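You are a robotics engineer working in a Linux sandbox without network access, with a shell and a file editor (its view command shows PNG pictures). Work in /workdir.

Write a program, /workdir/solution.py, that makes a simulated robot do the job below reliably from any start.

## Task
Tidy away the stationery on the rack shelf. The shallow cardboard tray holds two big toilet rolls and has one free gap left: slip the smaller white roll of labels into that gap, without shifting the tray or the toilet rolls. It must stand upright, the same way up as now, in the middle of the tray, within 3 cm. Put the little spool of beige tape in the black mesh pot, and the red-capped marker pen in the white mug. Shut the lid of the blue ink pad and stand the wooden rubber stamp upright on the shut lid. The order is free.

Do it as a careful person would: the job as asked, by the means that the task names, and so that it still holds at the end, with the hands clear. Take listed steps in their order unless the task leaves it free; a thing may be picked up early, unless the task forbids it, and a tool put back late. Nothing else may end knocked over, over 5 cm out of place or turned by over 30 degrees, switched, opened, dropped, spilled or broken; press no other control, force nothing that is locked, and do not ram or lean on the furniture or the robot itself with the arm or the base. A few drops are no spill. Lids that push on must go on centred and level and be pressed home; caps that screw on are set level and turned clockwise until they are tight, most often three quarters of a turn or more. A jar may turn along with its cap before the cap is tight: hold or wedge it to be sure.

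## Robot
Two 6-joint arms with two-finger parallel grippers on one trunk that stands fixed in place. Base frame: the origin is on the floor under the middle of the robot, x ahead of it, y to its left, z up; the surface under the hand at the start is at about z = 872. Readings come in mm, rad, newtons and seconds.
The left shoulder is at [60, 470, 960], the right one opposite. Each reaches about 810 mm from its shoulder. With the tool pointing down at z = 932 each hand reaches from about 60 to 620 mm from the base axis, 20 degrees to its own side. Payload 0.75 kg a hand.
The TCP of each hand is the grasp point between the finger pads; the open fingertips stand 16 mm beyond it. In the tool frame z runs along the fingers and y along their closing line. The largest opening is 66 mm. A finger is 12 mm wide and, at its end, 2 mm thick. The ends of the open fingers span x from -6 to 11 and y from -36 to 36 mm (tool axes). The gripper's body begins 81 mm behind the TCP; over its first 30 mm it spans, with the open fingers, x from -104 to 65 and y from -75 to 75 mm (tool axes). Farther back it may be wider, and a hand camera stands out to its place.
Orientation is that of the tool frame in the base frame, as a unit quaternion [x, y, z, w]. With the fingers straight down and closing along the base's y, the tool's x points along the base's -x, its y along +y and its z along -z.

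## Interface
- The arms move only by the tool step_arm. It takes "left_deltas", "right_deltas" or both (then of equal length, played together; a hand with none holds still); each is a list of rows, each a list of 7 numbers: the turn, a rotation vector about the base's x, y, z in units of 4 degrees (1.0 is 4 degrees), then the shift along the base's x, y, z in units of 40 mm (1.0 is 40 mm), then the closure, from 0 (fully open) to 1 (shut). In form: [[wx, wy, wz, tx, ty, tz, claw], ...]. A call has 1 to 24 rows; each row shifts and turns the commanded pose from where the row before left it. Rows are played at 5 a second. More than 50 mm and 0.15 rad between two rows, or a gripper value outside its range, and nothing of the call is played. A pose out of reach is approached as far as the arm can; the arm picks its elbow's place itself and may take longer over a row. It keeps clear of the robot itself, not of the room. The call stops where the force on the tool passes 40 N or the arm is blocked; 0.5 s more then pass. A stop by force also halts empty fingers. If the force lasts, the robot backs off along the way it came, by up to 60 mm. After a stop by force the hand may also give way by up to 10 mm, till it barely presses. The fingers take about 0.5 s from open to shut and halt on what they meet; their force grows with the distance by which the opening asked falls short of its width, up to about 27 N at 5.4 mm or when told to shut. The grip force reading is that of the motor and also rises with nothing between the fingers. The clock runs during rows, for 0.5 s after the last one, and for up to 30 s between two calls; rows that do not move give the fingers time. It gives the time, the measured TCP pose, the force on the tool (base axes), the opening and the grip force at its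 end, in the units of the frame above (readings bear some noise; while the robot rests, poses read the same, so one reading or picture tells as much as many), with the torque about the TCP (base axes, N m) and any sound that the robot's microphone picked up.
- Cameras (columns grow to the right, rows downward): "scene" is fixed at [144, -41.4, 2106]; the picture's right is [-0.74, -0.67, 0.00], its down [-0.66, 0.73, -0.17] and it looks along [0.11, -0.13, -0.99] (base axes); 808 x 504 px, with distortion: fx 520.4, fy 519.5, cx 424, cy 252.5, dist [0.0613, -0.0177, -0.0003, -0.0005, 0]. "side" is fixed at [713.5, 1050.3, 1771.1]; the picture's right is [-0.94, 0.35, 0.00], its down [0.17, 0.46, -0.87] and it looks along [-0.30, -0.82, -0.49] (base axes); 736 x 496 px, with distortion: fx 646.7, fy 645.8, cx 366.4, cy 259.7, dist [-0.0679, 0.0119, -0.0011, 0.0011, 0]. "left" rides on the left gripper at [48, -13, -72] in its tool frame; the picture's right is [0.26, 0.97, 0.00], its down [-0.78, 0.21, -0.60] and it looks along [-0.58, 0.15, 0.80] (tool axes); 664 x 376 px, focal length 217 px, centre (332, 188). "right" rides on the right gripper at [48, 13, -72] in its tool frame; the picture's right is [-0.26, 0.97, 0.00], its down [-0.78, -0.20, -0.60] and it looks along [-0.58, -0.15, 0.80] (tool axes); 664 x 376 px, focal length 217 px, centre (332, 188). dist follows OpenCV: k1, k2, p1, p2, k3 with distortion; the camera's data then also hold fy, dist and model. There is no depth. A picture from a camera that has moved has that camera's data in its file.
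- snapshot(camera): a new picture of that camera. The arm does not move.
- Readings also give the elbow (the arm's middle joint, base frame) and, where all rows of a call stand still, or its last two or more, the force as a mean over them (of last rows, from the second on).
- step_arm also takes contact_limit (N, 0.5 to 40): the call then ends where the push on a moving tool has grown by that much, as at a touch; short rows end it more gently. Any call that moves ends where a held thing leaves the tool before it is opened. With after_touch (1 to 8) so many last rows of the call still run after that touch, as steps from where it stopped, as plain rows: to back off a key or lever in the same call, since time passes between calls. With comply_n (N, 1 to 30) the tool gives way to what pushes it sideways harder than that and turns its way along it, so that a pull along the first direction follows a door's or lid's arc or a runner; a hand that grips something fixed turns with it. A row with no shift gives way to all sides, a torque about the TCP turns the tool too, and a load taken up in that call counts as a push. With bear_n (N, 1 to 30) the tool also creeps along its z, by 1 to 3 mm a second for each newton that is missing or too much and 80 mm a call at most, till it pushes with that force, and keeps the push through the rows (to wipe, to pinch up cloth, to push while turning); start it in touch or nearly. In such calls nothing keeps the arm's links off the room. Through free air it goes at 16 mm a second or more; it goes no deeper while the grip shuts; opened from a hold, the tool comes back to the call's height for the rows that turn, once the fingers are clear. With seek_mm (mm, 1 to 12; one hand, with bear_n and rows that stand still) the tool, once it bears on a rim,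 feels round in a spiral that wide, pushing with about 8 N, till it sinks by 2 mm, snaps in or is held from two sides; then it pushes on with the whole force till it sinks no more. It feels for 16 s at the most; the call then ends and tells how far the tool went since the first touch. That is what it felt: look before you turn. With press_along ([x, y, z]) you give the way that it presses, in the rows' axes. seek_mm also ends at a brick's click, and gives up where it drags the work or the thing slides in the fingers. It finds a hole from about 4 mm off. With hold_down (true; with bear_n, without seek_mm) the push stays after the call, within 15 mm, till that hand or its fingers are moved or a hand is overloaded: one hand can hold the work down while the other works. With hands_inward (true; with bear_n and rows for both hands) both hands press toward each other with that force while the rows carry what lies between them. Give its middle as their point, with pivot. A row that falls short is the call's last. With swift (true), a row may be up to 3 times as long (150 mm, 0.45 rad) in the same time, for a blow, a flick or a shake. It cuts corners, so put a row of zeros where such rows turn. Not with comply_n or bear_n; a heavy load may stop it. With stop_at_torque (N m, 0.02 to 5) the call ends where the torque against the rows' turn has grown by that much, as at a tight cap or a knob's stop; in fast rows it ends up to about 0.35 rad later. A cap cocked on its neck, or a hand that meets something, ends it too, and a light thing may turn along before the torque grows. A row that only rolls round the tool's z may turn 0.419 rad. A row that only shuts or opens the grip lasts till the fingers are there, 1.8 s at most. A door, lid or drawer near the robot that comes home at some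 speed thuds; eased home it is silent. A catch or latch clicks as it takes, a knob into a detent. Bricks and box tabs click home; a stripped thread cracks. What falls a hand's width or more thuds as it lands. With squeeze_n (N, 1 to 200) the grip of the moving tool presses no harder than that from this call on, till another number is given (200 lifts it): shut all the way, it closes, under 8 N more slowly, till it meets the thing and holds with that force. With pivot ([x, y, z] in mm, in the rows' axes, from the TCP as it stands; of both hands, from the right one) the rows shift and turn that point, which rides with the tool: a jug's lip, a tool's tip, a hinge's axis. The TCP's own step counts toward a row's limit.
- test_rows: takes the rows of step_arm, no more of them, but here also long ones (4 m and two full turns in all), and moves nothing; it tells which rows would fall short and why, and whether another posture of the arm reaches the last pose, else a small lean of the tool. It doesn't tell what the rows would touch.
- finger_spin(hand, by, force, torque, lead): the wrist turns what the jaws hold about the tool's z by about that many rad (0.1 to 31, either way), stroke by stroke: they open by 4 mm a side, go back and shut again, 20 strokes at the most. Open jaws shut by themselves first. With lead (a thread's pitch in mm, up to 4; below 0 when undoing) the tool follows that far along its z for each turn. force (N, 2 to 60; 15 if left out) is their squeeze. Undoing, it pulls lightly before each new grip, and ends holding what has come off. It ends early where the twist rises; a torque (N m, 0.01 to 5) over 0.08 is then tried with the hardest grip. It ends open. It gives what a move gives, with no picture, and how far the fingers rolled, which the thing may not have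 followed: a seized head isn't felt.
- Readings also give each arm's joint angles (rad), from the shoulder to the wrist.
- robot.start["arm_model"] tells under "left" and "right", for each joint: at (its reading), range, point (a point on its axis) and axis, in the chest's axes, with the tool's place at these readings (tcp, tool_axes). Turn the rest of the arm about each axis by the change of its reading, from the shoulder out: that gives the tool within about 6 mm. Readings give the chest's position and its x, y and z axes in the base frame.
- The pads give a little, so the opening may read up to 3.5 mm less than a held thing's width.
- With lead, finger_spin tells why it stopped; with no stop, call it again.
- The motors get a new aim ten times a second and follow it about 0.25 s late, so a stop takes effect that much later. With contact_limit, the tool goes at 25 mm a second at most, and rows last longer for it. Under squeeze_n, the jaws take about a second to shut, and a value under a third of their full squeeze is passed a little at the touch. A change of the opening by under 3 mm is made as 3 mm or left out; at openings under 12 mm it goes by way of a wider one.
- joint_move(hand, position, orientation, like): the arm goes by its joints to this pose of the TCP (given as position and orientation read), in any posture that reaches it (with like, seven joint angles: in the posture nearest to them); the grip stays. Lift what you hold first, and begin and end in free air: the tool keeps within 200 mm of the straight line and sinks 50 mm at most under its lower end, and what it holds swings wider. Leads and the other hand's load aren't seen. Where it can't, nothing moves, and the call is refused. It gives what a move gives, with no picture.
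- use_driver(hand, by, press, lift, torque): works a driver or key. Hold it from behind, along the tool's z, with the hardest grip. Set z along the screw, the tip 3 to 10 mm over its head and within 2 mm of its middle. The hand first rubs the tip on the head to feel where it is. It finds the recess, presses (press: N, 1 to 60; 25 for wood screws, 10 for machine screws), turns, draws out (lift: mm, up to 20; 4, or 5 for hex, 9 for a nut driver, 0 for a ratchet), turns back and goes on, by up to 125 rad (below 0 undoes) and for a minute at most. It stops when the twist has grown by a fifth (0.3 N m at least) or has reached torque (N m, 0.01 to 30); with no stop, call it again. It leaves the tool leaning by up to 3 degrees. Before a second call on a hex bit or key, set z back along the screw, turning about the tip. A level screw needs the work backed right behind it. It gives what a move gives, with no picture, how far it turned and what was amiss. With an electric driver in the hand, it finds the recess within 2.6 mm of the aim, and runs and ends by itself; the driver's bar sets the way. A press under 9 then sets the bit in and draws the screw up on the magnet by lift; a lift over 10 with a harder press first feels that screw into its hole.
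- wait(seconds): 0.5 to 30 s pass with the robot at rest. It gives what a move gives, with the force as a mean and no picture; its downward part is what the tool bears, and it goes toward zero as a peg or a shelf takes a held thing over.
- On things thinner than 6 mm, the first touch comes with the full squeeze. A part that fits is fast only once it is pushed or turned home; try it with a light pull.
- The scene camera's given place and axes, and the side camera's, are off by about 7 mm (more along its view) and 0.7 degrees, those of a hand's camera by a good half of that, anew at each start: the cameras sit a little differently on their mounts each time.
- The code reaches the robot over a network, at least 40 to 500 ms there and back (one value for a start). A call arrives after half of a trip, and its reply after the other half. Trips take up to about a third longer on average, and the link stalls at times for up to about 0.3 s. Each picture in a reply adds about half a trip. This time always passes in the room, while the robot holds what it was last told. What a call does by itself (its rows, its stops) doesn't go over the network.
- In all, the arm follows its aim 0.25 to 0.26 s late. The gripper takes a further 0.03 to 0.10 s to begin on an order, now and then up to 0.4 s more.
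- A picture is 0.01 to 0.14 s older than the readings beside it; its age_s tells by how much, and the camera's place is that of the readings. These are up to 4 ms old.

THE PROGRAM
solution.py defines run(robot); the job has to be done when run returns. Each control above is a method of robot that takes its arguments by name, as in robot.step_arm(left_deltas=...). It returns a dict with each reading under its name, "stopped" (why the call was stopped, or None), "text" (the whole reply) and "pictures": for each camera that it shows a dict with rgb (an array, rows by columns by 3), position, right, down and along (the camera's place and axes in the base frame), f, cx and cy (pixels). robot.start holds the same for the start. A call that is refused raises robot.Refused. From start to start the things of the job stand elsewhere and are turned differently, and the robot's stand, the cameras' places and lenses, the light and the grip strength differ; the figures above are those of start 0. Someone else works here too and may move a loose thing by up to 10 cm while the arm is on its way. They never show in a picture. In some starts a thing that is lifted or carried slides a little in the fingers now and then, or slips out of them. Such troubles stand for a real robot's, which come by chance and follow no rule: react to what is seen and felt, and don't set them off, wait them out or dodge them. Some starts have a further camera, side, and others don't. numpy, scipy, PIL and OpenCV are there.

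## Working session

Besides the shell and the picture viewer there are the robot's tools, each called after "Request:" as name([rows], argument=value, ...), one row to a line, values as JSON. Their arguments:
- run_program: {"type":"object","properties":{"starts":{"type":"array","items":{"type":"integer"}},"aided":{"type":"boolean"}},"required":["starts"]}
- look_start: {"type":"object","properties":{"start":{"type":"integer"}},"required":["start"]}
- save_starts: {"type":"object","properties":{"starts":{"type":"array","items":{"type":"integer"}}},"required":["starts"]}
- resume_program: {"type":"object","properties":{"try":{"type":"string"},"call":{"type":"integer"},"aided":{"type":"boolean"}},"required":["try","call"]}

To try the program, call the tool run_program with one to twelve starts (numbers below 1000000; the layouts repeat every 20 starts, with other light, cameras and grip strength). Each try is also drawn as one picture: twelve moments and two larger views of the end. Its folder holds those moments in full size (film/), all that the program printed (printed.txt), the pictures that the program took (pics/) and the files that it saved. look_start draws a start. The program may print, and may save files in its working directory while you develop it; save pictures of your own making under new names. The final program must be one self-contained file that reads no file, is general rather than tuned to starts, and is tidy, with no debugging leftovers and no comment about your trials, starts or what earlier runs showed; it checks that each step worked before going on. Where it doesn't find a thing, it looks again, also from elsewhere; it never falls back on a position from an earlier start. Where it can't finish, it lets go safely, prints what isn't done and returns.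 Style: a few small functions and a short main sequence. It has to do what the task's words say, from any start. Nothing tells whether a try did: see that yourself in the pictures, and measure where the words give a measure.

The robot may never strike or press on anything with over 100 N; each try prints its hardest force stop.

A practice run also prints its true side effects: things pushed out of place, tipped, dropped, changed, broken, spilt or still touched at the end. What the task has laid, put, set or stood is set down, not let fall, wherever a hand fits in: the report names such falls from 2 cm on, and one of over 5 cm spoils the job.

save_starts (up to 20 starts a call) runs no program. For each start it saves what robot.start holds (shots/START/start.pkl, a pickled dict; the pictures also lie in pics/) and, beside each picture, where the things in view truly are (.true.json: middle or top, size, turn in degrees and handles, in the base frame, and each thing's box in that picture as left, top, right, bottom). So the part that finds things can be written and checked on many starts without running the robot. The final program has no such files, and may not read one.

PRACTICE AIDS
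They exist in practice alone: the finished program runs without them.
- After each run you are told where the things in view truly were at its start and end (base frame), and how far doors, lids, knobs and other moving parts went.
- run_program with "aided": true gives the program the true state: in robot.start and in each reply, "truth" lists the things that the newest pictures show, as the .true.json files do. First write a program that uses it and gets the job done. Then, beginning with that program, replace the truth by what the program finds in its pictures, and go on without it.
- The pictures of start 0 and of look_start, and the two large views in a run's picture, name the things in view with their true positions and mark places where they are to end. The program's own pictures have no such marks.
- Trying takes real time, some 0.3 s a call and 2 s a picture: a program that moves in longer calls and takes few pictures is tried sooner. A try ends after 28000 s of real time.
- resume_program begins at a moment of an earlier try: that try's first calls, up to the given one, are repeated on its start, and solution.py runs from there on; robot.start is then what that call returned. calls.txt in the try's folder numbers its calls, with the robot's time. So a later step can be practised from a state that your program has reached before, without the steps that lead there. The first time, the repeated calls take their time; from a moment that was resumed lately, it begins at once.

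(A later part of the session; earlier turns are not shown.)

```bash
cd /workdir && ls -la . src runs my && cat src/a_shapes.py
```

```text
.:
total 88
drwxr-xr-x  8 agent agent 4096 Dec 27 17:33 .
drwxr-xr-x 22 root  root  4096 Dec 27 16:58 ..
-rw-r--r--  1 agent agent 6962 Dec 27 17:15 dev.py
drwxr-xr-x  2 agent agent 4096 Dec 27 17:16 my
drwxr-xr-x  2 agent agent 4096 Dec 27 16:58 pics
-rw-r--r--  1 agent agent 1499 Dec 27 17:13 probe_head.py
drwxr-xr-x 17 agent agent 4096 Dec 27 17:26 runs
drwxr-xr-x 22 agent agent 4096 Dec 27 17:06 shots
-rw-r--r--  1 agent agent 1945 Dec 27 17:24 solution.py
drwxr-xr-x  2 agent agent 4096 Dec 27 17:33 src
drwxr-xr-x  3 agent agent 4096 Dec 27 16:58 start0
-rw-r--r--  1 agent agent 1216 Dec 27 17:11 t1.py
-rw-r--r--  1 agent agent 1581 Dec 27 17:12 t2.py
-rw-r--r--  1 agent agent  577 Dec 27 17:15 t3.py
-rw-r--r--  1 agent agent  611 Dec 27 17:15 t4.py
-rw-r--r--  1 agent agent 1083 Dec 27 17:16 t5.py
-rw-r--r--  1 agent agent  242 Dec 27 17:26 t6.py
-rw-r--r--  1 agent agent  524 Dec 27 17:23 t7.py
-rw-r--r--  1 agent agent 2139 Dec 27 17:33 t8.py
-rw-r--r--  1 agent agent  485 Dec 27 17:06 tr.py

my:
total 75256
drwxr-xr-x 2 agent agent     4096 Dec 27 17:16 .
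drwxr-xr-x 8 agent agent     4096 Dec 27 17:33 ..
-rw-r--r-- 1 agent agent 20420042 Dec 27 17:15 X0.pkl
-rw-r--r-- 1 agent agent 20419828 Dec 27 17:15 X3.pkl
-rw-r--r-- 1 agent agent 20419545 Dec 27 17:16 X9.pkl
-rw-r--r-- 1 agent agent  2015068 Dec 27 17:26 a.png
-rw-r--r-- 1 agent agent     2203 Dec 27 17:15 o0
-rw-r--r-- 1 agent agent     2202 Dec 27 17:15 o3
-rw-r--r-- 1 agent agent     2208 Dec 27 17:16 o9
-rw-r--r-- 1 agent agent  1982651 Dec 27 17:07 right.png
-rw-r--r-- 1 agent agent  3392859 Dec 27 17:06 scene0.png
-rw-r--r-- 1 agent agent  3520781 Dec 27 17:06 scene12.png
-rw-r--r-- 1 agent agent  1250332 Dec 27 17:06 scene18.png
-rw-r--r-- 1 agent agent  3598509 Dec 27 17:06 scene6.png

runs:
total 68
drwxr-xr-x 17 agent agent 4096 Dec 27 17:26 .
drwxr-xr-x  8 agent agent 4096 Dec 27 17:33 ..
drwxr-xr-x  4 agent agent 4096 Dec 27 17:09 002_start0
drwxr-xr-x  4 agent agent 4096 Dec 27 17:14 003_start0
drwxr-xr-x  4 agent agent 4096 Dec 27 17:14 003_start3
drwxr-xr-x  4 agent agent 4096 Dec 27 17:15 003_start9
drwxr-xr-x  4 agent agent 4096 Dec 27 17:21 004_start9
drwxr-xr-x  4 agent agent 4096 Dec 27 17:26 005_start1
drwxr-xr-x  4 agent agent 4096 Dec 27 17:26 005_start11
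drwxr-xr-x  4 agent agent 4096 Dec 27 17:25 005_start12
drwxr-xr-x  4 agent agent 4096 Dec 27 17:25 005_start13
drwxr-xr-x  4 agent agent 4096 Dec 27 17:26 005_start15
drwxr-xr-x  4 agent agent 4096 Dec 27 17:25 005_start16
drwxr-xr-x  4 agent agent 4096 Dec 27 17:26 005_start3
drwxr-xr-x  4 agent agent 4096 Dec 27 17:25 005_start5
drwxr-xr-x  4 agent agent 4096 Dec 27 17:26 005_start7
drwxr-xr-x  4 agent agent 4096 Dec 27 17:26 005_start9

src:
total 16
drwxr-xr-x 2 agent agent 4096 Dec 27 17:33 .
drwxr-xr-x 8 agent agent 4096 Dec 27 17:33 ..
-rw-r--r-- 1 agent agent 6856 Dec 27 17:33 a_shapes.py
"""Tidy the stationery on the rack shelf.

Each thing is a small 3-D model whose outlines are fitted to the hand cameras' pictures. One Kalman
filter holds the places of the things and the errors of the arms, so moves are planned in true
coordinates. Lengths are in mm, poses are 4 x 4 matrices.
"""
from itertools import product

import cv2
import numpy as np
from scipy.spatial import ConvexHull
from scipy.spatial.transform import Rotation

SHELF = 872.0
WORK_AREA = ((200, 690), (-750, 330))
UP = np.array([0.0, 0.0, 1.0])
DEG = np.pi / 180


# ---------------------------------------------------------------- geometry

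def spin(vector):
    return cv2.Rodrigues(np.asarray(vector, float))[0]


def frame(position=(0, 0, 0), axes=np.eye(3)):
    pose = np.eye(4)
    pose[:3, :3], pose[:3, 3] = axes, position
    return pose


def placed(pose, points):
    return np.asarray(points, float) @ pose[:3, :3].T + pose[:3, 3]


def shifted(pose, shift):
    return frame(pose[:3, 3] + shift, pose[:3, :3])


def between(start, goal):
    """Shift and rotation vector that lead from one pose to the other."""
    turn = Rotation.from_matrix(goal[:3, :3] @ start[:3, :3].T).as_rotvec()
    return np.r_[goal[:3, 3] - start[:3, 3], turn]


def moved(pose, twist):
    return frame(pose[:3, 3] + twist[:3], spin(twist[3:]) @ pose[:3, :3])


def unit(vector):
    return vector / (np.linalg.norm(vector, axis=-1, keepdims=True) + 1e-9)


def box(xs, ys, zs):
    return np.array(list(product(xs, ys, zs)), float)


def lathe(*rings, count=40):
    """Corners of a round body given as (radius, height) rings."""
    angles = np.arange(count) * 2 * np.pi / count
    return np.array([(r * np.cos(a), r * np.sin(a), z) for r, z in rings for a in angles])


def disc(radius, top):
    return lathe((radius, top - 0.2), (radius, top))


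def rod(radius, start, end):
    """Corners of a round rod that lies on the shelf along x."""
    return lathe((radius, start), (radius, end), count=20)[:, ::-1] + (0, 0, PEN_AXIS)


# ---------------------------------------------------------------- models

def tint(rgb):
    """Log brightness, yellowness and redness; their differences hardly depend on the light."""
    mix = np.float32([[0.13, 0.5, 1.0], [0.13, 0.5, -1.0], [0.13, -1.0, 0.0]])
    return np.log(np.asarray(rgb, np.float32) + 20) @ mix


STEEL, PAPER, SHADE, CREAM = (150, 170, 185), (175, 175, 175), (145, 145, 147), (185, 185, 175)
CORE, CARD, WOOD, BEIGE = (75, 55, 35), (125, 95, 60), (150, 110, 70), (175, 165, 105)
RED, BLUE, BLACK, MESH, GREY = (155, 35, 35), (20, 35, 100), (32, 33, 36), (85, 95, 103), (115, 115, 113)
PEN_AXIS = 9.0


class Part:
    """A convex piece of a thing. A clear part hides nothing behind it."""

    def __init__(self, corners, colour, clear=False):
        self.corners, self.tint, self.clear = corners, tint(colour), clear
        self.planes = np.unique(ConvexHull(corners).equations.round(4), axis=0)

    def depth(self, eye, rays):
        """How far along each ray the part is met; infinite for a miss."""
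        slope = rays @ self.planes[:, :3].T + 1e-9
        reach = -(self.planes[:, :3] @ eye + self.planes[:, 3]) / slope
        near = np.where(slope < 0, reach, 0).max(1)
        return np.where(near < np.where(slope > 0, reach, np.inf).min(1), near, np.inf)


class Thing:
    """A rigid model with its origin on the shelf. `key` is the height of a coloured spot on its axis."""

    def __init__(self, name, parts, key=None, hollow=None):
        self.name, self.parts, self.key, self.hollow = name, parts, key, hollow
        self.axes = np.eye(3)
        self.slot = self.holder = None
        self.known = False

    def corners(self):
        return np.vstack([part.corners for part in self.parts])

    def distance(self, points):
        """Distance of points, given in the thing's frame, from its material."""
        gaps = np.min([(points @ p.planes[:, :3].T + p.planes[:, 3]).max(1) for p in self.parts], 0)
        if self.hollow:
            radius, floor = self.hollow
            gaps = np.maximum(gaps, np.minimum(radius - np.hypot(*points[:, :2].T), points[:, 2] - floor))
        return gaps


def toilet_roll():
    return Thing('toilet roll', [Part(lathe((56, 4), (56, 101)), SHADE), Part(disc(55.5, 102), PAPER),
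                                 Part(disc(20.4, 102.2), CORE)])


def label_roll():
    return Thing('label roll', [Part(lathe((33, 0), (33, 51.8)), PAPER), Part(disc(33, 52), CREAM),
                                Part(disc(12.3, 52.2), CORE)], hollow=(11.5, 0))


def tape_spool():
    return Thing('tape spool', [Part(lathe((25, 11.5), (25, 30.2)), BEIGE), Part(disc(12.7, 30.4), PAPER),
                                Part(lathe((3.9, 0), (3.9, 42), count=12), PAPER)])


def pen_pot():
    return Thing('mesh pot', [Part(lathe((38, 0), (38, 7)), BLACK),
                              Part(lathe((38, 7), (39.5, 92)), MESH, clear=True),
                              Part(lathe((40, 92), (40, 98)), BLACK, clear=True),
                              Part(disc(37.5, 98.2), MESH, clear=True)], hollow=(37.5, 5))


def mug():
    return Thing('mug', [Part(lathe((36, 2), (39, 94)), PAPER), Part(disc(35, 95), GREY)], hollow=(35, 10))


def marker_pen():
    """The origin is under the middle of the cap, and x points to the tail."""
    return Thing('marker pen', [Part(rod(9, -24, 24), RED), Part(rod(8.3, 24, 104), PAPER),
                                Part(rod(7.5, 104, 111), RED)], key=PEN_AXIS)


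def rubber_stamp():
    knob = lathe((7, 38), (13, 51), (15.3, 57), (16, 62), (15, 67.5), (12, 72.5), (7, 76.5), (2, 78), count=20)
    return Thing('stamp', [Part(box((-31, 31), (-16, 16), (2, 19)), WOOD), Part(knob, WOOD),
                           Part(lathe((8, 19), (7, 38), count=12), WOOD)], key=62)


def ink_pad_parts(angle):
    """The hinge runs along x; the shut lid points from it along -y."""
    hinge = frame((0, 36, 9), spin((-angle * DEG, 0, 0)))
    return [Part(box((-55, 55), (-36, 36), (0, 9)), BLUE),
            Part(placed(hinge, box((-55, 55), (-72, 0), (0, 6))), BLUE)]


def cardboard_tray():
    walls = [box(xs, ys, (0, 30)) for xs, ys in (((-150, 150), (-80, -77)), ((-150, 150), (77, 80)),
                                                 ((-150, -147), (-80, 80)), ((147, 150), (-80, 80)))]
    return Thing('tray', [Part(c, CARD) for c in walls + [box((-150, 150), (-80, 80), (0, 4))]])


def finger_corners(opening, side):
    """The pointed front and the thick root of one finger, in the tool frame."""
    def section(z, xs, ys):
        return box(xs, [side * (opening / 2 + y) for y in ys], [z])
    tip, knee = section(16, (-1, 10), (0, 2)), section(-27, (-20, 21), (3.5, 21))
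    root = [section(-42, (-27, 29), (4.5, 25)), section(-60, (-20, 24), (5.5, 27))]
    return np.vstack([tip, knee]), np.vstack([knee] + root)
```

```bash
cd /workdir && cat dev.py && cat probe_head.py && cat tr.py
```

```text
import numpy as np, cv2, pickle, json
from scipy.spatial.transform import Rotation as Rot
from scipy.optimize import least_squares
from scipy.ndimage import map_coordinates
np.set_printoptions(precision=2,suppress=True,linewidth=200)
class Cam:
    def __init__(s,p):
        s.rgb=p['rgb']; s.pos=np.array(p['position'],float)
        R=np.array([p['right'],p['down'],p['along']],float).T
        s.R=Rot.from_matrix(R).as_matrix()
        s.f=p['f']; s.fy=p.get('fy',p['f']); s.cx=p['cx']; s.cy=p['cy']; s.dist=p.get('dist')
    def moved(s,x):
        import copy
        c=copy.copy(s); c.pos=s.pos+x[:3]; c.R=Rot.from_rotvec(np.radians(x[3:6])).as_matrix()@s.R; return c
    def proj(s,P):
        q=(np.asarray(P,float)-s.pos)@s.R
        z=np.maximum(q[...,2],1e-3)
        x=q[...,0]/z;y=q[...,1]/z
        if s.dist is not None:
            k1,k2,p1,p2,k3=s.dist; r=x*x+y*y; k=1+k1*r+k2*r*r+k3*r**3
            x,y=x*k+2*p1*x*y+p2*(r+2*x*x),y*k+p1*(r+2*y*y)+2*p2*x*y
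        return np.stack([s.f*x+s.cx-.5,s.fy*y+s.cy-.5],-1)
    def ray(s,uv):
        uv=np.asarray(uv,float)+.5
        d=np.stack([(uv[...,0]-s.cx)/s.f,(uv[...,1]-s.cy)/s.fy,np.ones(uv.shape[:-1])],-1)
        return d@s.R.T
    def hit(s,uv,z):
        d=s.ray(uv); return s.pos+d*((z-s.pos[2])/d[...,2])[...,None]
def circle(c,r,z,n=48):
    a=np.arange(n)*2*np.pi/n
    P=np.stack([c[0]+r*np.cos(a),c[1]+r*np.sin(a),np.full(n,z)],1)
    T=np.stack([-np.sin(a),np.cos(a),0*a],1)
    return P,T
def line(a,b,n=12):
    a=np.array(a,float);b=np.array(b,float);t=(np.arange(n)+.5)/n
    return a+t[:,None]*(b-a),np.tile((b-a)/np.linalg.norm(b-a),(n,1))
def sides(cam,c,r,z0,z1,n=8):
    d=cam.pos[:2]-np.array(c[:2]); D=max(np.linalg.norm(d),r*1.001); a=np.arctan2(d[1],d[0]); b=np.arccos(r/D)
    return cat([line([c[0]+r*np.cos(t),c[1]+r*np.sin(t),z0],[c[0]+r*np.cos(t),c[1]+r*np.sin(t),z1],n) for t in (a+b,a-b)])
def cat(L): return np.vstack([l[0] for l in L]),np.vstack([l[1] for l in L])
def edges(cam,P,T,k,valid=None):
    uv=cam.proj(P); t=cam.proj(P+T*.5)-uv; t/=np.linalg.norm(t,axis=1,keepdims=True)+1e-9
    n=np.stack([t[:,1],-t[:,0]],1)
    s=np.arange(-k-1,k+1.01,.5)
    im=cv2.GaussianBlur(np.sqrt(cam.rgb.astype(np.float32))*16,(0,0),.7)
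    prof=0
    for o in (-1,0,1):
        q=uv[:,None]+n[:,None]*s[None,:,None]+t[:,None]*o
        prof=prof+np.stack([map_coordinates(im[...,c],[q[...,1],q[...,0]],order=1,mode='nearest') for c in range(3)],-1)/3
    g=np.linalg.norm(prof[:,2:]-prof[:,:-2],axis=2); s=s[1:-1]
    sc=np.minimum(g,25)*np.exp(-.5*(s/k/1.2)**2)+g*.02
    pk=np.zeros_like(g,bool); pk[:,1:-1]=(g[:,1:-1]>=g[:,2:])&(g[:,1:-1]>=g[:,:-2])
    i=np.clip(np.argmax(sc*pk,1),1,len(s)-2); r=np.arange(len(P))
    a,b,c=g[r,i-1],g[r,i],g[r,i+1]
    off=s[i]+.5*np.clip(.5*(a-c)/np.minimum(a-2*b+c,-1e-6),-1,1)
    h,w=im.shape[:2]
    ok=(uv[:,0]>3)&(uv[:,0]<w-4)&(uv[:,1]>3)&(uv[:,1]<h-4)&(b>3)&pk[r,i]&((P-cam.pos)@cam.R[:,2]>10)
    if valid is not None:
        ok&=valid[np.clip(uv[:,1].astype(int),0,h-1),np.clip(uv[:,0].astype(int),0,w-1)]
    return uv+n*off[:,None],n,ok
def fit(fn,x0,sig,ks=(10,8,6,4,3,2,2),valid=None):
    """fn(x)-> list of (cam,P,T)"""
    x=np.array(x0,float); x0=x.copy(); sig=np.array(sig,float)
    for k in ks:
        E=[edges(c,P,T,k,None if valid is None else valid[j]) for j,(c,P,T) in enumerate(fn(x))]
        def res(x):
            return np.concatenate([((c.proj(P)-e)*n).sum(1)[ok] for (c,P,T),(e,n,ok) in zip(fn(x),E)])
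        for it in range(3):
            r=res(x); J=np.stack([(res(x+np.eye(len(x))[i]*.01)-r)/.01 for i in range(len(x))],1)
            w=1/(1+(r/(k*.25))**2)
            H=J.T@(J*w[:,None])+np.diag(1/sig**2)
            x=x-np.linalg.solve(H,J.T@(w*r)+(x-x0)/sig**2)
    r=res(x)
    return x,np.mean(abs(r)<.7),len(r),np.sqrt(np.diag(np.linalg.inv(H)))
def draw(cam,P,k=1,im=None,col=(0,0,255)):
    if im is None: im=cv2.resize(cam.rgb[:,:,::-1],None,fx=k,fy=k,interpolation=cv2.INTER_CUBIC)
    for u in cam.proj(P)[(P-cam.pos)@cam.R[:,2]>5]:
        if abs(u).max()<5000: cv2.circle(im,tuple(np.round((u+.5)*k-.5).astype(int)),1,col,-1)
    return im
def nofinger(c):
    g=cv2.GaussianBlur(c.rgb.astype(np.float32).max(2),(0,0),1)
    m=(g<0.33*np.percentile(g[:150],70)).astype(np.uint8); m[:110]=0
    m=cv2.morphologyEx(m,cv2.MORPH_OPEN,np.ones((3,3)))
    n,lab=cv2.connectedComponents(m)
    keep=np.isin(lab,[l for l in set(lab[-1])|set(lab[:,0])|set(lab[:,-1]) if l])
    return cv2.dilate(keep.astype(np.uint8),np.ones((7,7)))==0
def chamfer_init(c,model,valid,rng=np.random.default_rng(0),x0=np.zeros(6),sp=(8,8,8,3.5,3.5,3)):
    g=cv2.GaussianBlur(np.sqrt(c.rgb.astype(np.float32))*16,(0,0),1).astype(np.uint8)
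    e=cv2.Canny(g,20,50)>0; e&=valid
    D=cv2.distanceTransform((~e).astype(np.uint8),cv2.DIST_L2,3)
    P,T=model(c); h,w=D.shape
    def cost(x,cap):
        cc=c.moved(x); u=cc.proj(P); ok=(u[:,0]>0)&(u[:,0]<w-1)&(u[:,1]>0)&(u[:,1]<h-1)
        u=u[ok].astype(int); v=valid[u[:,1],u[:,0]]
        return -np.maximum(cap-D[u[v,1],u[v,0]]-cap*.3,-cap*.3).sum()
    X=x0+rng.normal(size=(4000,6))*sp; s=np.array(sp,float)
    for it,cap in enumerate((8,6,5,4,3,3)):
        C=np.array([cost(x,cap) for x in X]); b=X[np.argsort(C)[:25]]
        s=s*.55; X=np.vstack([b,np.repeat(b,30,0)+rng.normal(size=(750,6))*s])
    return b[0]
def fk(m,q):
    R=np.eye(3);t=np.zeros(3);ax=[];pt=[]
    for j in (0,1,3,4,5,6):
        a=np.array(m['axis'][j]);p=np.array(m['point'][j]);a=a/np.linalg.norm(a)
        ax.append(R@a);pt.append(R@p+t)
        Rj=Rot.from_rotvec(a*(q[len(ax)-1]-m['at'][j])).as_matrix()
        t=t+R@(p-Rj@p);R=R@Rj
    p=R@m['tcp']+t; Rt=R@Rot.from_matrix(np.array(m['tool_axes']).T).as_matrix()
    ax=np.array(ax);J=np.vstack([np.cross(ax,p-np.array(pt)).T,ax.T])
    return p+[0,0,960],Rt,J
def ik(m,p,R,q):
    q=np.array(q,float)
    for i in range(10):
        a,B,J=fk(m,q); q+=np.linalg.solve(J,np.r_[p-a,Rot.from_matrix(R@B.T).as_rotvec()])
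    return q
def Q(r,h='right'): return np.delete(r[h+'_joint angles'],2)
def rot2(c,yaw,pts):
    a=np.radians(yaw); R=np.array([[np.cos(a),-np.sin(a)],[np.sin(a),np.cos(a)]])
    return [np.r_[np.array(c[:2])+R@p[:2],p[2]] for p in np.array(pts,float)]
def truemodel(T,d=(12.5,21,901,12.5,56,33,25)):
    def model(c,d=d):
        l=T['label roll']['centre']; L=[circle(l,d[5],924),circle(l,d[0],924,24),sides(c,l,d[5],872,924)]
        for t in T['toilet roll']: L+=[circle(t['centre'],d[4],974),circle(t['centre'],d[1],974,24),sides(c,t['centre'],d[4],905,974)]
        t=T['tape roll on its spool']['centre']; L+=[circle(t,d[6],d[2],24),circle(t,d[3],d[2],12)]
        t=T['pen pot']['centre']; L+=[circle(t,40,970,24)]
        t=T['mug']['centre']; L+=[circle(t,39,967,24)]
        t=T['cardboard tray']; C=rot2(t['centre'],t['yaw'],[(-150,-80,902),(150,-80,902),(150,80,902),(-150,80,902)])
        L+=[line(C[i],C[i-1],16) for i in range(4)]
        return cat(L)
    return model
import numpy as np, pickle, time
from scipy.spatial.transform import Rotation as Rot
DOWN=np.diag([-1.,1,-1])
def ori(yaw=0,pitch=0,roll=0):
    return Rot.from_euler('z',yaw,degrees=True).as_matrix()@Rot.from_euler('y',-pitch,degrees=True).as_matrix()@DOWN@Rot.from_euler('z',roll,degrees=True).as_matrix()
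LOG=[]
class P:
    def __init__(s,robot,h='right'):
        s.robot=robot; st=robot.start; s.h=h
        s.p=np.array(st[h+'_position']); s.R=Rot.from_quat(st[h+'_orientation']).as_matrix(); s.c=0
    def move(s,p,R=None,c=None,still=0,step=30,**kw):
        p=np.array(p,float); R=s.R if R is None else R; c=s.c if c is None else c
        W=p-200*R[:,2]-[60,-470 if s.h=='right' else 470,960]
        if np.linalg.norm(W)>598: print('far',p,np.linalg.norm(W)); return
        d=p-s.p; w=Rot.from_matrix(R@s.R.T).as_rotvec()
        n=int(max(1,np.ceil(np.linalg.norm(d)/step),np.ceil(np.linalg.norm(w)/0.12)))
        rows=[[*(np.degrees(w)/4/n),*(d/40/n),c]]*n+[[0,0,0,0,0,0,c]]*still
        for i in range(0,len(rows),24):
            r=s.robot.step_arm(**{s.h+'_deltas':rows[i:i+24]},**kw)
        s.p=p;s.R=R;s.c=c
        if r['stopped']: print(r['stopped'])
        LOG.append(dict(kind='move',p=p,R=R,c=c,r=r,h=s.h)); s.r=r
        return r
    def snap(s,c=None):
        r=s.robot.snapshot(camera=c or s.h); LOG.append(dict(kind='snap',r=s.r,h=s.h,pic=r['pictures'][c or s.h],truth=r.get('truth'))); return r
def save(robot): pickle.dump((robot.start,LOG),open('log.pkl','wb'))
import json,glob,pickle,os
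import numpy as np
def truth(s):
    T={}
    for f in sorted(glob.glob(f'/workdir/shots/{s}/pics/*.true.json')):
        for t in json.load(open(f))['things']:
            n=t['name']
            if n=='toilet roll':
                L=T.setdefault(n,[])
                if not any(x['centre']==t['centre'] for x in L): L.append(t)
            else: T.setdefault(n,t)
    return T
def start(s): return pickle.load(open(f'/workdir/shots/{s}/start.pkl','rb'))
```

```bash
cd /workdir && cat t8.py && python -c "
import pickle,numpy as np
st,L=pickle.load(open('runs/004_start9/log.pkl','rb'))
print(st.keys())
print(st['arm_model']['right'])
S=[e for e in L if e['kind']=='snap']
print(S[12]['truth'])
print({k:v for k,v in S[12]['pic'].items() if k!='rgb'})
print(S[12]['r']['text'])
"
```

```text
# fit the finger-front model on many pictures
from dev import *
from tr import *
cams=[];W=[];G=[]
def add(pic,h,w,g):
    c=Cam(pic); sg=1 if h=='right' else -1
    c.R=Rot.from_matrix(np.array([[-.256*sg,-.7756,-.577],[.9667,-.2053*sg,-.1528*sg],[0,-.597,.8023]])).as_matrix(); c.pos=np.array([48.2,12.7*sg,-72.7]); cams.append(c);W.append(w);G.append(g)
g=0
for s in (1,3,5,7,9,11,12,13,15,16):
    st,L=pickle.load(open(f'runs/005_start{s}/log.pkl','rb')); S=[l for l in L if l['kind']=='snap']
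    add(S[5]['pic'],'right',65.9,g); add(S[6]['pic'],'left',65.9,g+1); g+=2
L=pickle.load(open('runs/002_start0/log.pkl','rb'))
add(L[5]['pictures']['right'],'right',65.9,g);add(L[3]['pictures']['right'],'right',33,g);add(L[2]['pictures']['right'],'right',0,g);g+=1
def corners(d,w,sd):
    x0,x1,yi,yo,X0,X1,Yi,Yo=d
    return np.array([(x,sd*(w/2+y),16) for x in (x0,x1) for y in (yi,yo)]+[(x,sd*(w/2+y),-27) for x in (X0,X1) for y in (Yi,Yo)])
def contour(c,d,w):
    L=[]
    for sd in (-1,1):
        C=corners(d,w,sd); L.append(line(C[3],C[3]+.6*(C[7]-C[3]),14))
        if w>10: L+=[line(C[0],C[0]+.5*(C[4]-C[0]),8),line(C[0],C[2],5),line(C[2],C[3],2)]
    return cat(L)
d0=np.array([-1,10,0,2,-20,21,3.5,21.])
M=np.zeros((g,3))
for c,w,k in zip(cams,W,G):
    if w<60: continue
    im=np.log(cv2.GaussianBlur(c.rgb.astype(np.float32).mean(2),(0,0),1)+20); best=(-9,0)
    P,T=contour(c,d0,w); u=c.proj(P); t=c.proj(P+T*.5)-u; t/=np.linalg.norm(t,axis=1,keepdims=True); n=np.stack([t[:,1],-t[:,0]],1)
    for m in np.stack(np.meshgrid(*[np.arange(-10,10.1,1)]*3),-1).reshape(-1,3):
        u=c.proj(P-m); a=(u+n*2).round().astype(int);b=(u-n*2).round().astype(int)
        sc=np.minimum(abs(im[a[:,1],a[:,0]]-im[b[:,1],b[:,0]]),.8).mean()
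        if sc>best[0]: best=(sc,m)
    M[k]=best[1]
def fn(x):
    out=[]
    for c,w,k in zip(cams,W,G):
        cc=c.moved(np.r_[x[8+3*k:11+3*k],0,0,0]); out.append((cc,*contour(cc,x[:8],w)))
    return out
x=np.r_[d0,M.ravel()]
for i in range(2):
    x,q,n,sd=fit(fn,x,[2,2,.3,1,5,5,2,5]+[3]*(3*g),ks=(5,3,2,2))
print(x[:8],q,n,sd[:8]); M=x[8:].reshape(-1,3); print(M.T, M.mean(0),M.std(0))
dict_keys(['stopped', 'text', 'time', 'left_position', 'left_orientation', 'left_wrist_force', 'left_moment', 'left_grip_width', 'left_finger_force', 'left_joint angles', 'left_elbow', 'right_position', 'right_orientation', 'right_wrist_force', 'right_moment', 'right_grip_width', 'right_finger_force', 'right_joint angles', 'right_elbow', 'chest position', 'chest axes', 'truth', 'pictures', 'arm_model'])
{'at': [0.85294, -0.05742, 0.0, 1.30743, 0.00087, 1.90031, 0.85172], 'range': [[-3.05433, 3.05433], [-1.81514, 1.22173], [0.0, 0.0], [0.03491, 3.10669], [-3.05433, 3.05433], [-1.8326, 2.19911], [-3.05433, 3.05433]], 'point': [[60.0, -470.0, -48.0], [60.0, -470.0, 0.0], [60.0, -470.0, 0.0], [87.8, -438.2, 302.9], [212.6, -295.2, 366.0], [275.1, -223.8, 397.5], [274.4, -224.4, 292.8]], 'axis': [[0.0, 0.0, 1.0], [-0.7532, 0.6578, 0.0], [0.0, 0.0, 0.0], [-0.7532, 0.6578, 0.0], [0.6242, 0.7148, 0.3154], [-0.7534, 0.6576, 0.0008], [-0.0063, -0.006, -1.0]], 'slides': [False, False, False, False, False, False, False], 'tcp': [273.9, -224.9, 197.8], 'tool_axes': [[-1.0, -0.0007, 0.0056], [-0.0007, 1.0, -0.006], [-0.0056, -0.006, -1.0]]}
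[{'name': 'label roll', 'centre': [351.0, -288.0, 898.0], 'size': [66.0, 66.0, 52.0], 'yaw': 152.0, 'tilt': 0, 'foot_top_z': [872.0, 924.0]}, {'name': 'delivery tray', 'top': [488.0, -250.0, 876.0], 'size': [294.0, 154.0], 'yaw': -90.0}, {'name': 'tape roll on its spool', 'centre': [292.0, -182.0, 893.0], 'size': [50.0, 50.0, 42.0], 'yaw': -174.0, 'tilt': 0, 'foot_top_z': [872.0, 914.0]}, {'name': 'pen pot', 'centre': [536.0, -17.0, 921.0], 'size': [80.0, 80.0, 98.0], 'yaw': -125.0, 'tilt': 0, 'foot_top_z': [872.0, 970.0]}, {'name': 'marker pen', 'centre': [312.0, -447.0, 881.0], 'size': [135.0, 20.0, 18.0], 'yaw': -171.0, 'tilt': 0, 'foot_top_z': [872.0, 890.0]}, {'name': 'mug', 'centre': [476.0, -497.0, 919.0], 'size': [116.0, 78.0, 95.0], 'yaw': 29.0, 'tilt': 0, 'foot_top_z': [872.0, 967.0], 'handles': [[522.0, -471.0, 927.0]]}, {'name': 'ink pad lid', 'centre': [379.0, -1.0, 916.0], 'handles': [[381.0, -5.0, 951.0]], 'moves': 'turns', 'axis': [0.88, 0.48, 0.0], 'pivot': [373.0, 10.0, 881.0], 'now': 100.2, 'shut_open': [0.0, 180.0]}, {'name': 'rubber stamp', 'centre': [244.0, 1.0, 911.0], 'size': [62.0, 32.0, 78.0], 'yaw': -93.0, 'tilt': 0, 'foot_top_z': [872.0, 950.0], 'handles': [[244.0, 1.0, 933.0]]}, {'name': 'ink pad', 'centre': [355.0, 42.0, 879.0], 'size': [110.0, 72.0, 14.0], 'yaw': -151.0, 'tilt': 0, 'foot_top_z': [872.0, 886.0]}, {'name': 'toilet roll', 'centre': [488.0, -160.0, 925.0], 'size': [112.0, 112.0, 98.0], 'yaw': -90.0, 'tilt': 0, 'foot_top_z': [876.0, 974.0]}, {'name': 'cardboard tray', 'centre': [488.0, -250.0, 887.0], 'size': [300.0, 160.0, 30.0], 'yaw': -90.0, 'tilt': 0, 'foot_top_z': [872.0, 902.0]}, {'name': 'toilet roll', 'centre': [488.0, -340.0, 925.0], 'size': [112.0, 112.0, 98.0], 'yaw': -90.0, 'tilt': 0, 'foot_top_z': [876.0, 974.0]}, {'name':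 'long pad pack', 'centre': [677.0, -106.0, 913.0], 'size': [145.0, 46.0, 82.0], 'yaw': -92.0, 'tilt': 0, 'foot_top_z': [872.0, 954.0]}, {'name': 'night pad pack', 'centre': [693.0, 88.0, 912.0], 'size': [159.0, 57.0, 81.0], 'yaw': -87.0, 'tilt': 0, 'foot_top_z': [872.0, 953.0]}, {'name': 'family pad pack', 'centre': [637.0, 285.0, 924.0], 'size': [176.0, 71.0, 105.0], 'yaw': -93.0, 'tilt': 0, 'foot_top_z': [872.0, 977.0]}]
{'position': array([ 260.7,  -31. , 1123.6]), 'right': array([-0.2858,  0.939 ,  0.1916]), 'down': array([0.6944, 0.0651, 0.7167]), 'along': array([ 0.6605,  0.3378, -0.6706]), 'f': 216.9, 'cx': 332.0, 'cy': 188.0, 'age_s': 0.028}
time: 54.8
left_position: [300.2, 469.8, 1157.4]
left_orientation: [-0.001, 1.0, -0.001, -0.005]
left_wrist_force: [1.0, 0.3, 0.5]
left_moment: [0.0, -0.01, 0.02]
left_grip_width: 65.9
left_finger_force: 0.1
left_joint angles: [-0.002, -0.335, 0.0, 1.587, 0.002, 1.901, 0.0]
left_elbow: [17.0, 469.8, 1263.0]
right_position: [316.4, -1.8, 1062.1]
right_orientation: [-0.263, 0.956, 0.1, 0.088]
right_wrist_force: [-11.5, -18.8, -10.0]
right_moment: [0.19, -0.15, 0.02]
right_grip_width: 65.9
right_finger_force: 0.0
right_joint angles: [1.065, 0.459, 0.0, 0.937, 0.014, 1.482, 0.527]
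right_elbow: [150.0, -307.0, 1203.0]
right joints allow a turn about the tool's z of: [2.443, -3.491]
chest position: [0.1, -0.1, 960.2]
chest axes: [[1.0, 0.0, 0.0], [0.0, 1.0, 0.0], [0.0, 0.0, 1.0]]
```

```bash
cd /workdir && python -c "
import pickle,numpy as np,cv2
st,L=pickle.load(open('runs/004_start9/log.pkl','rb'))
S=[e for e in L if e['kind']=='snap']
ims=[S[i]['pic']['rgb'][:,:,::-1] for i in (6,7,9,12,13,15)]
cv2.imwrite('my/a.png',np.vstack([np.hstack(ims[i:i+2]) for i in (0,2,4)]))
"
```

```text
(no output)
```

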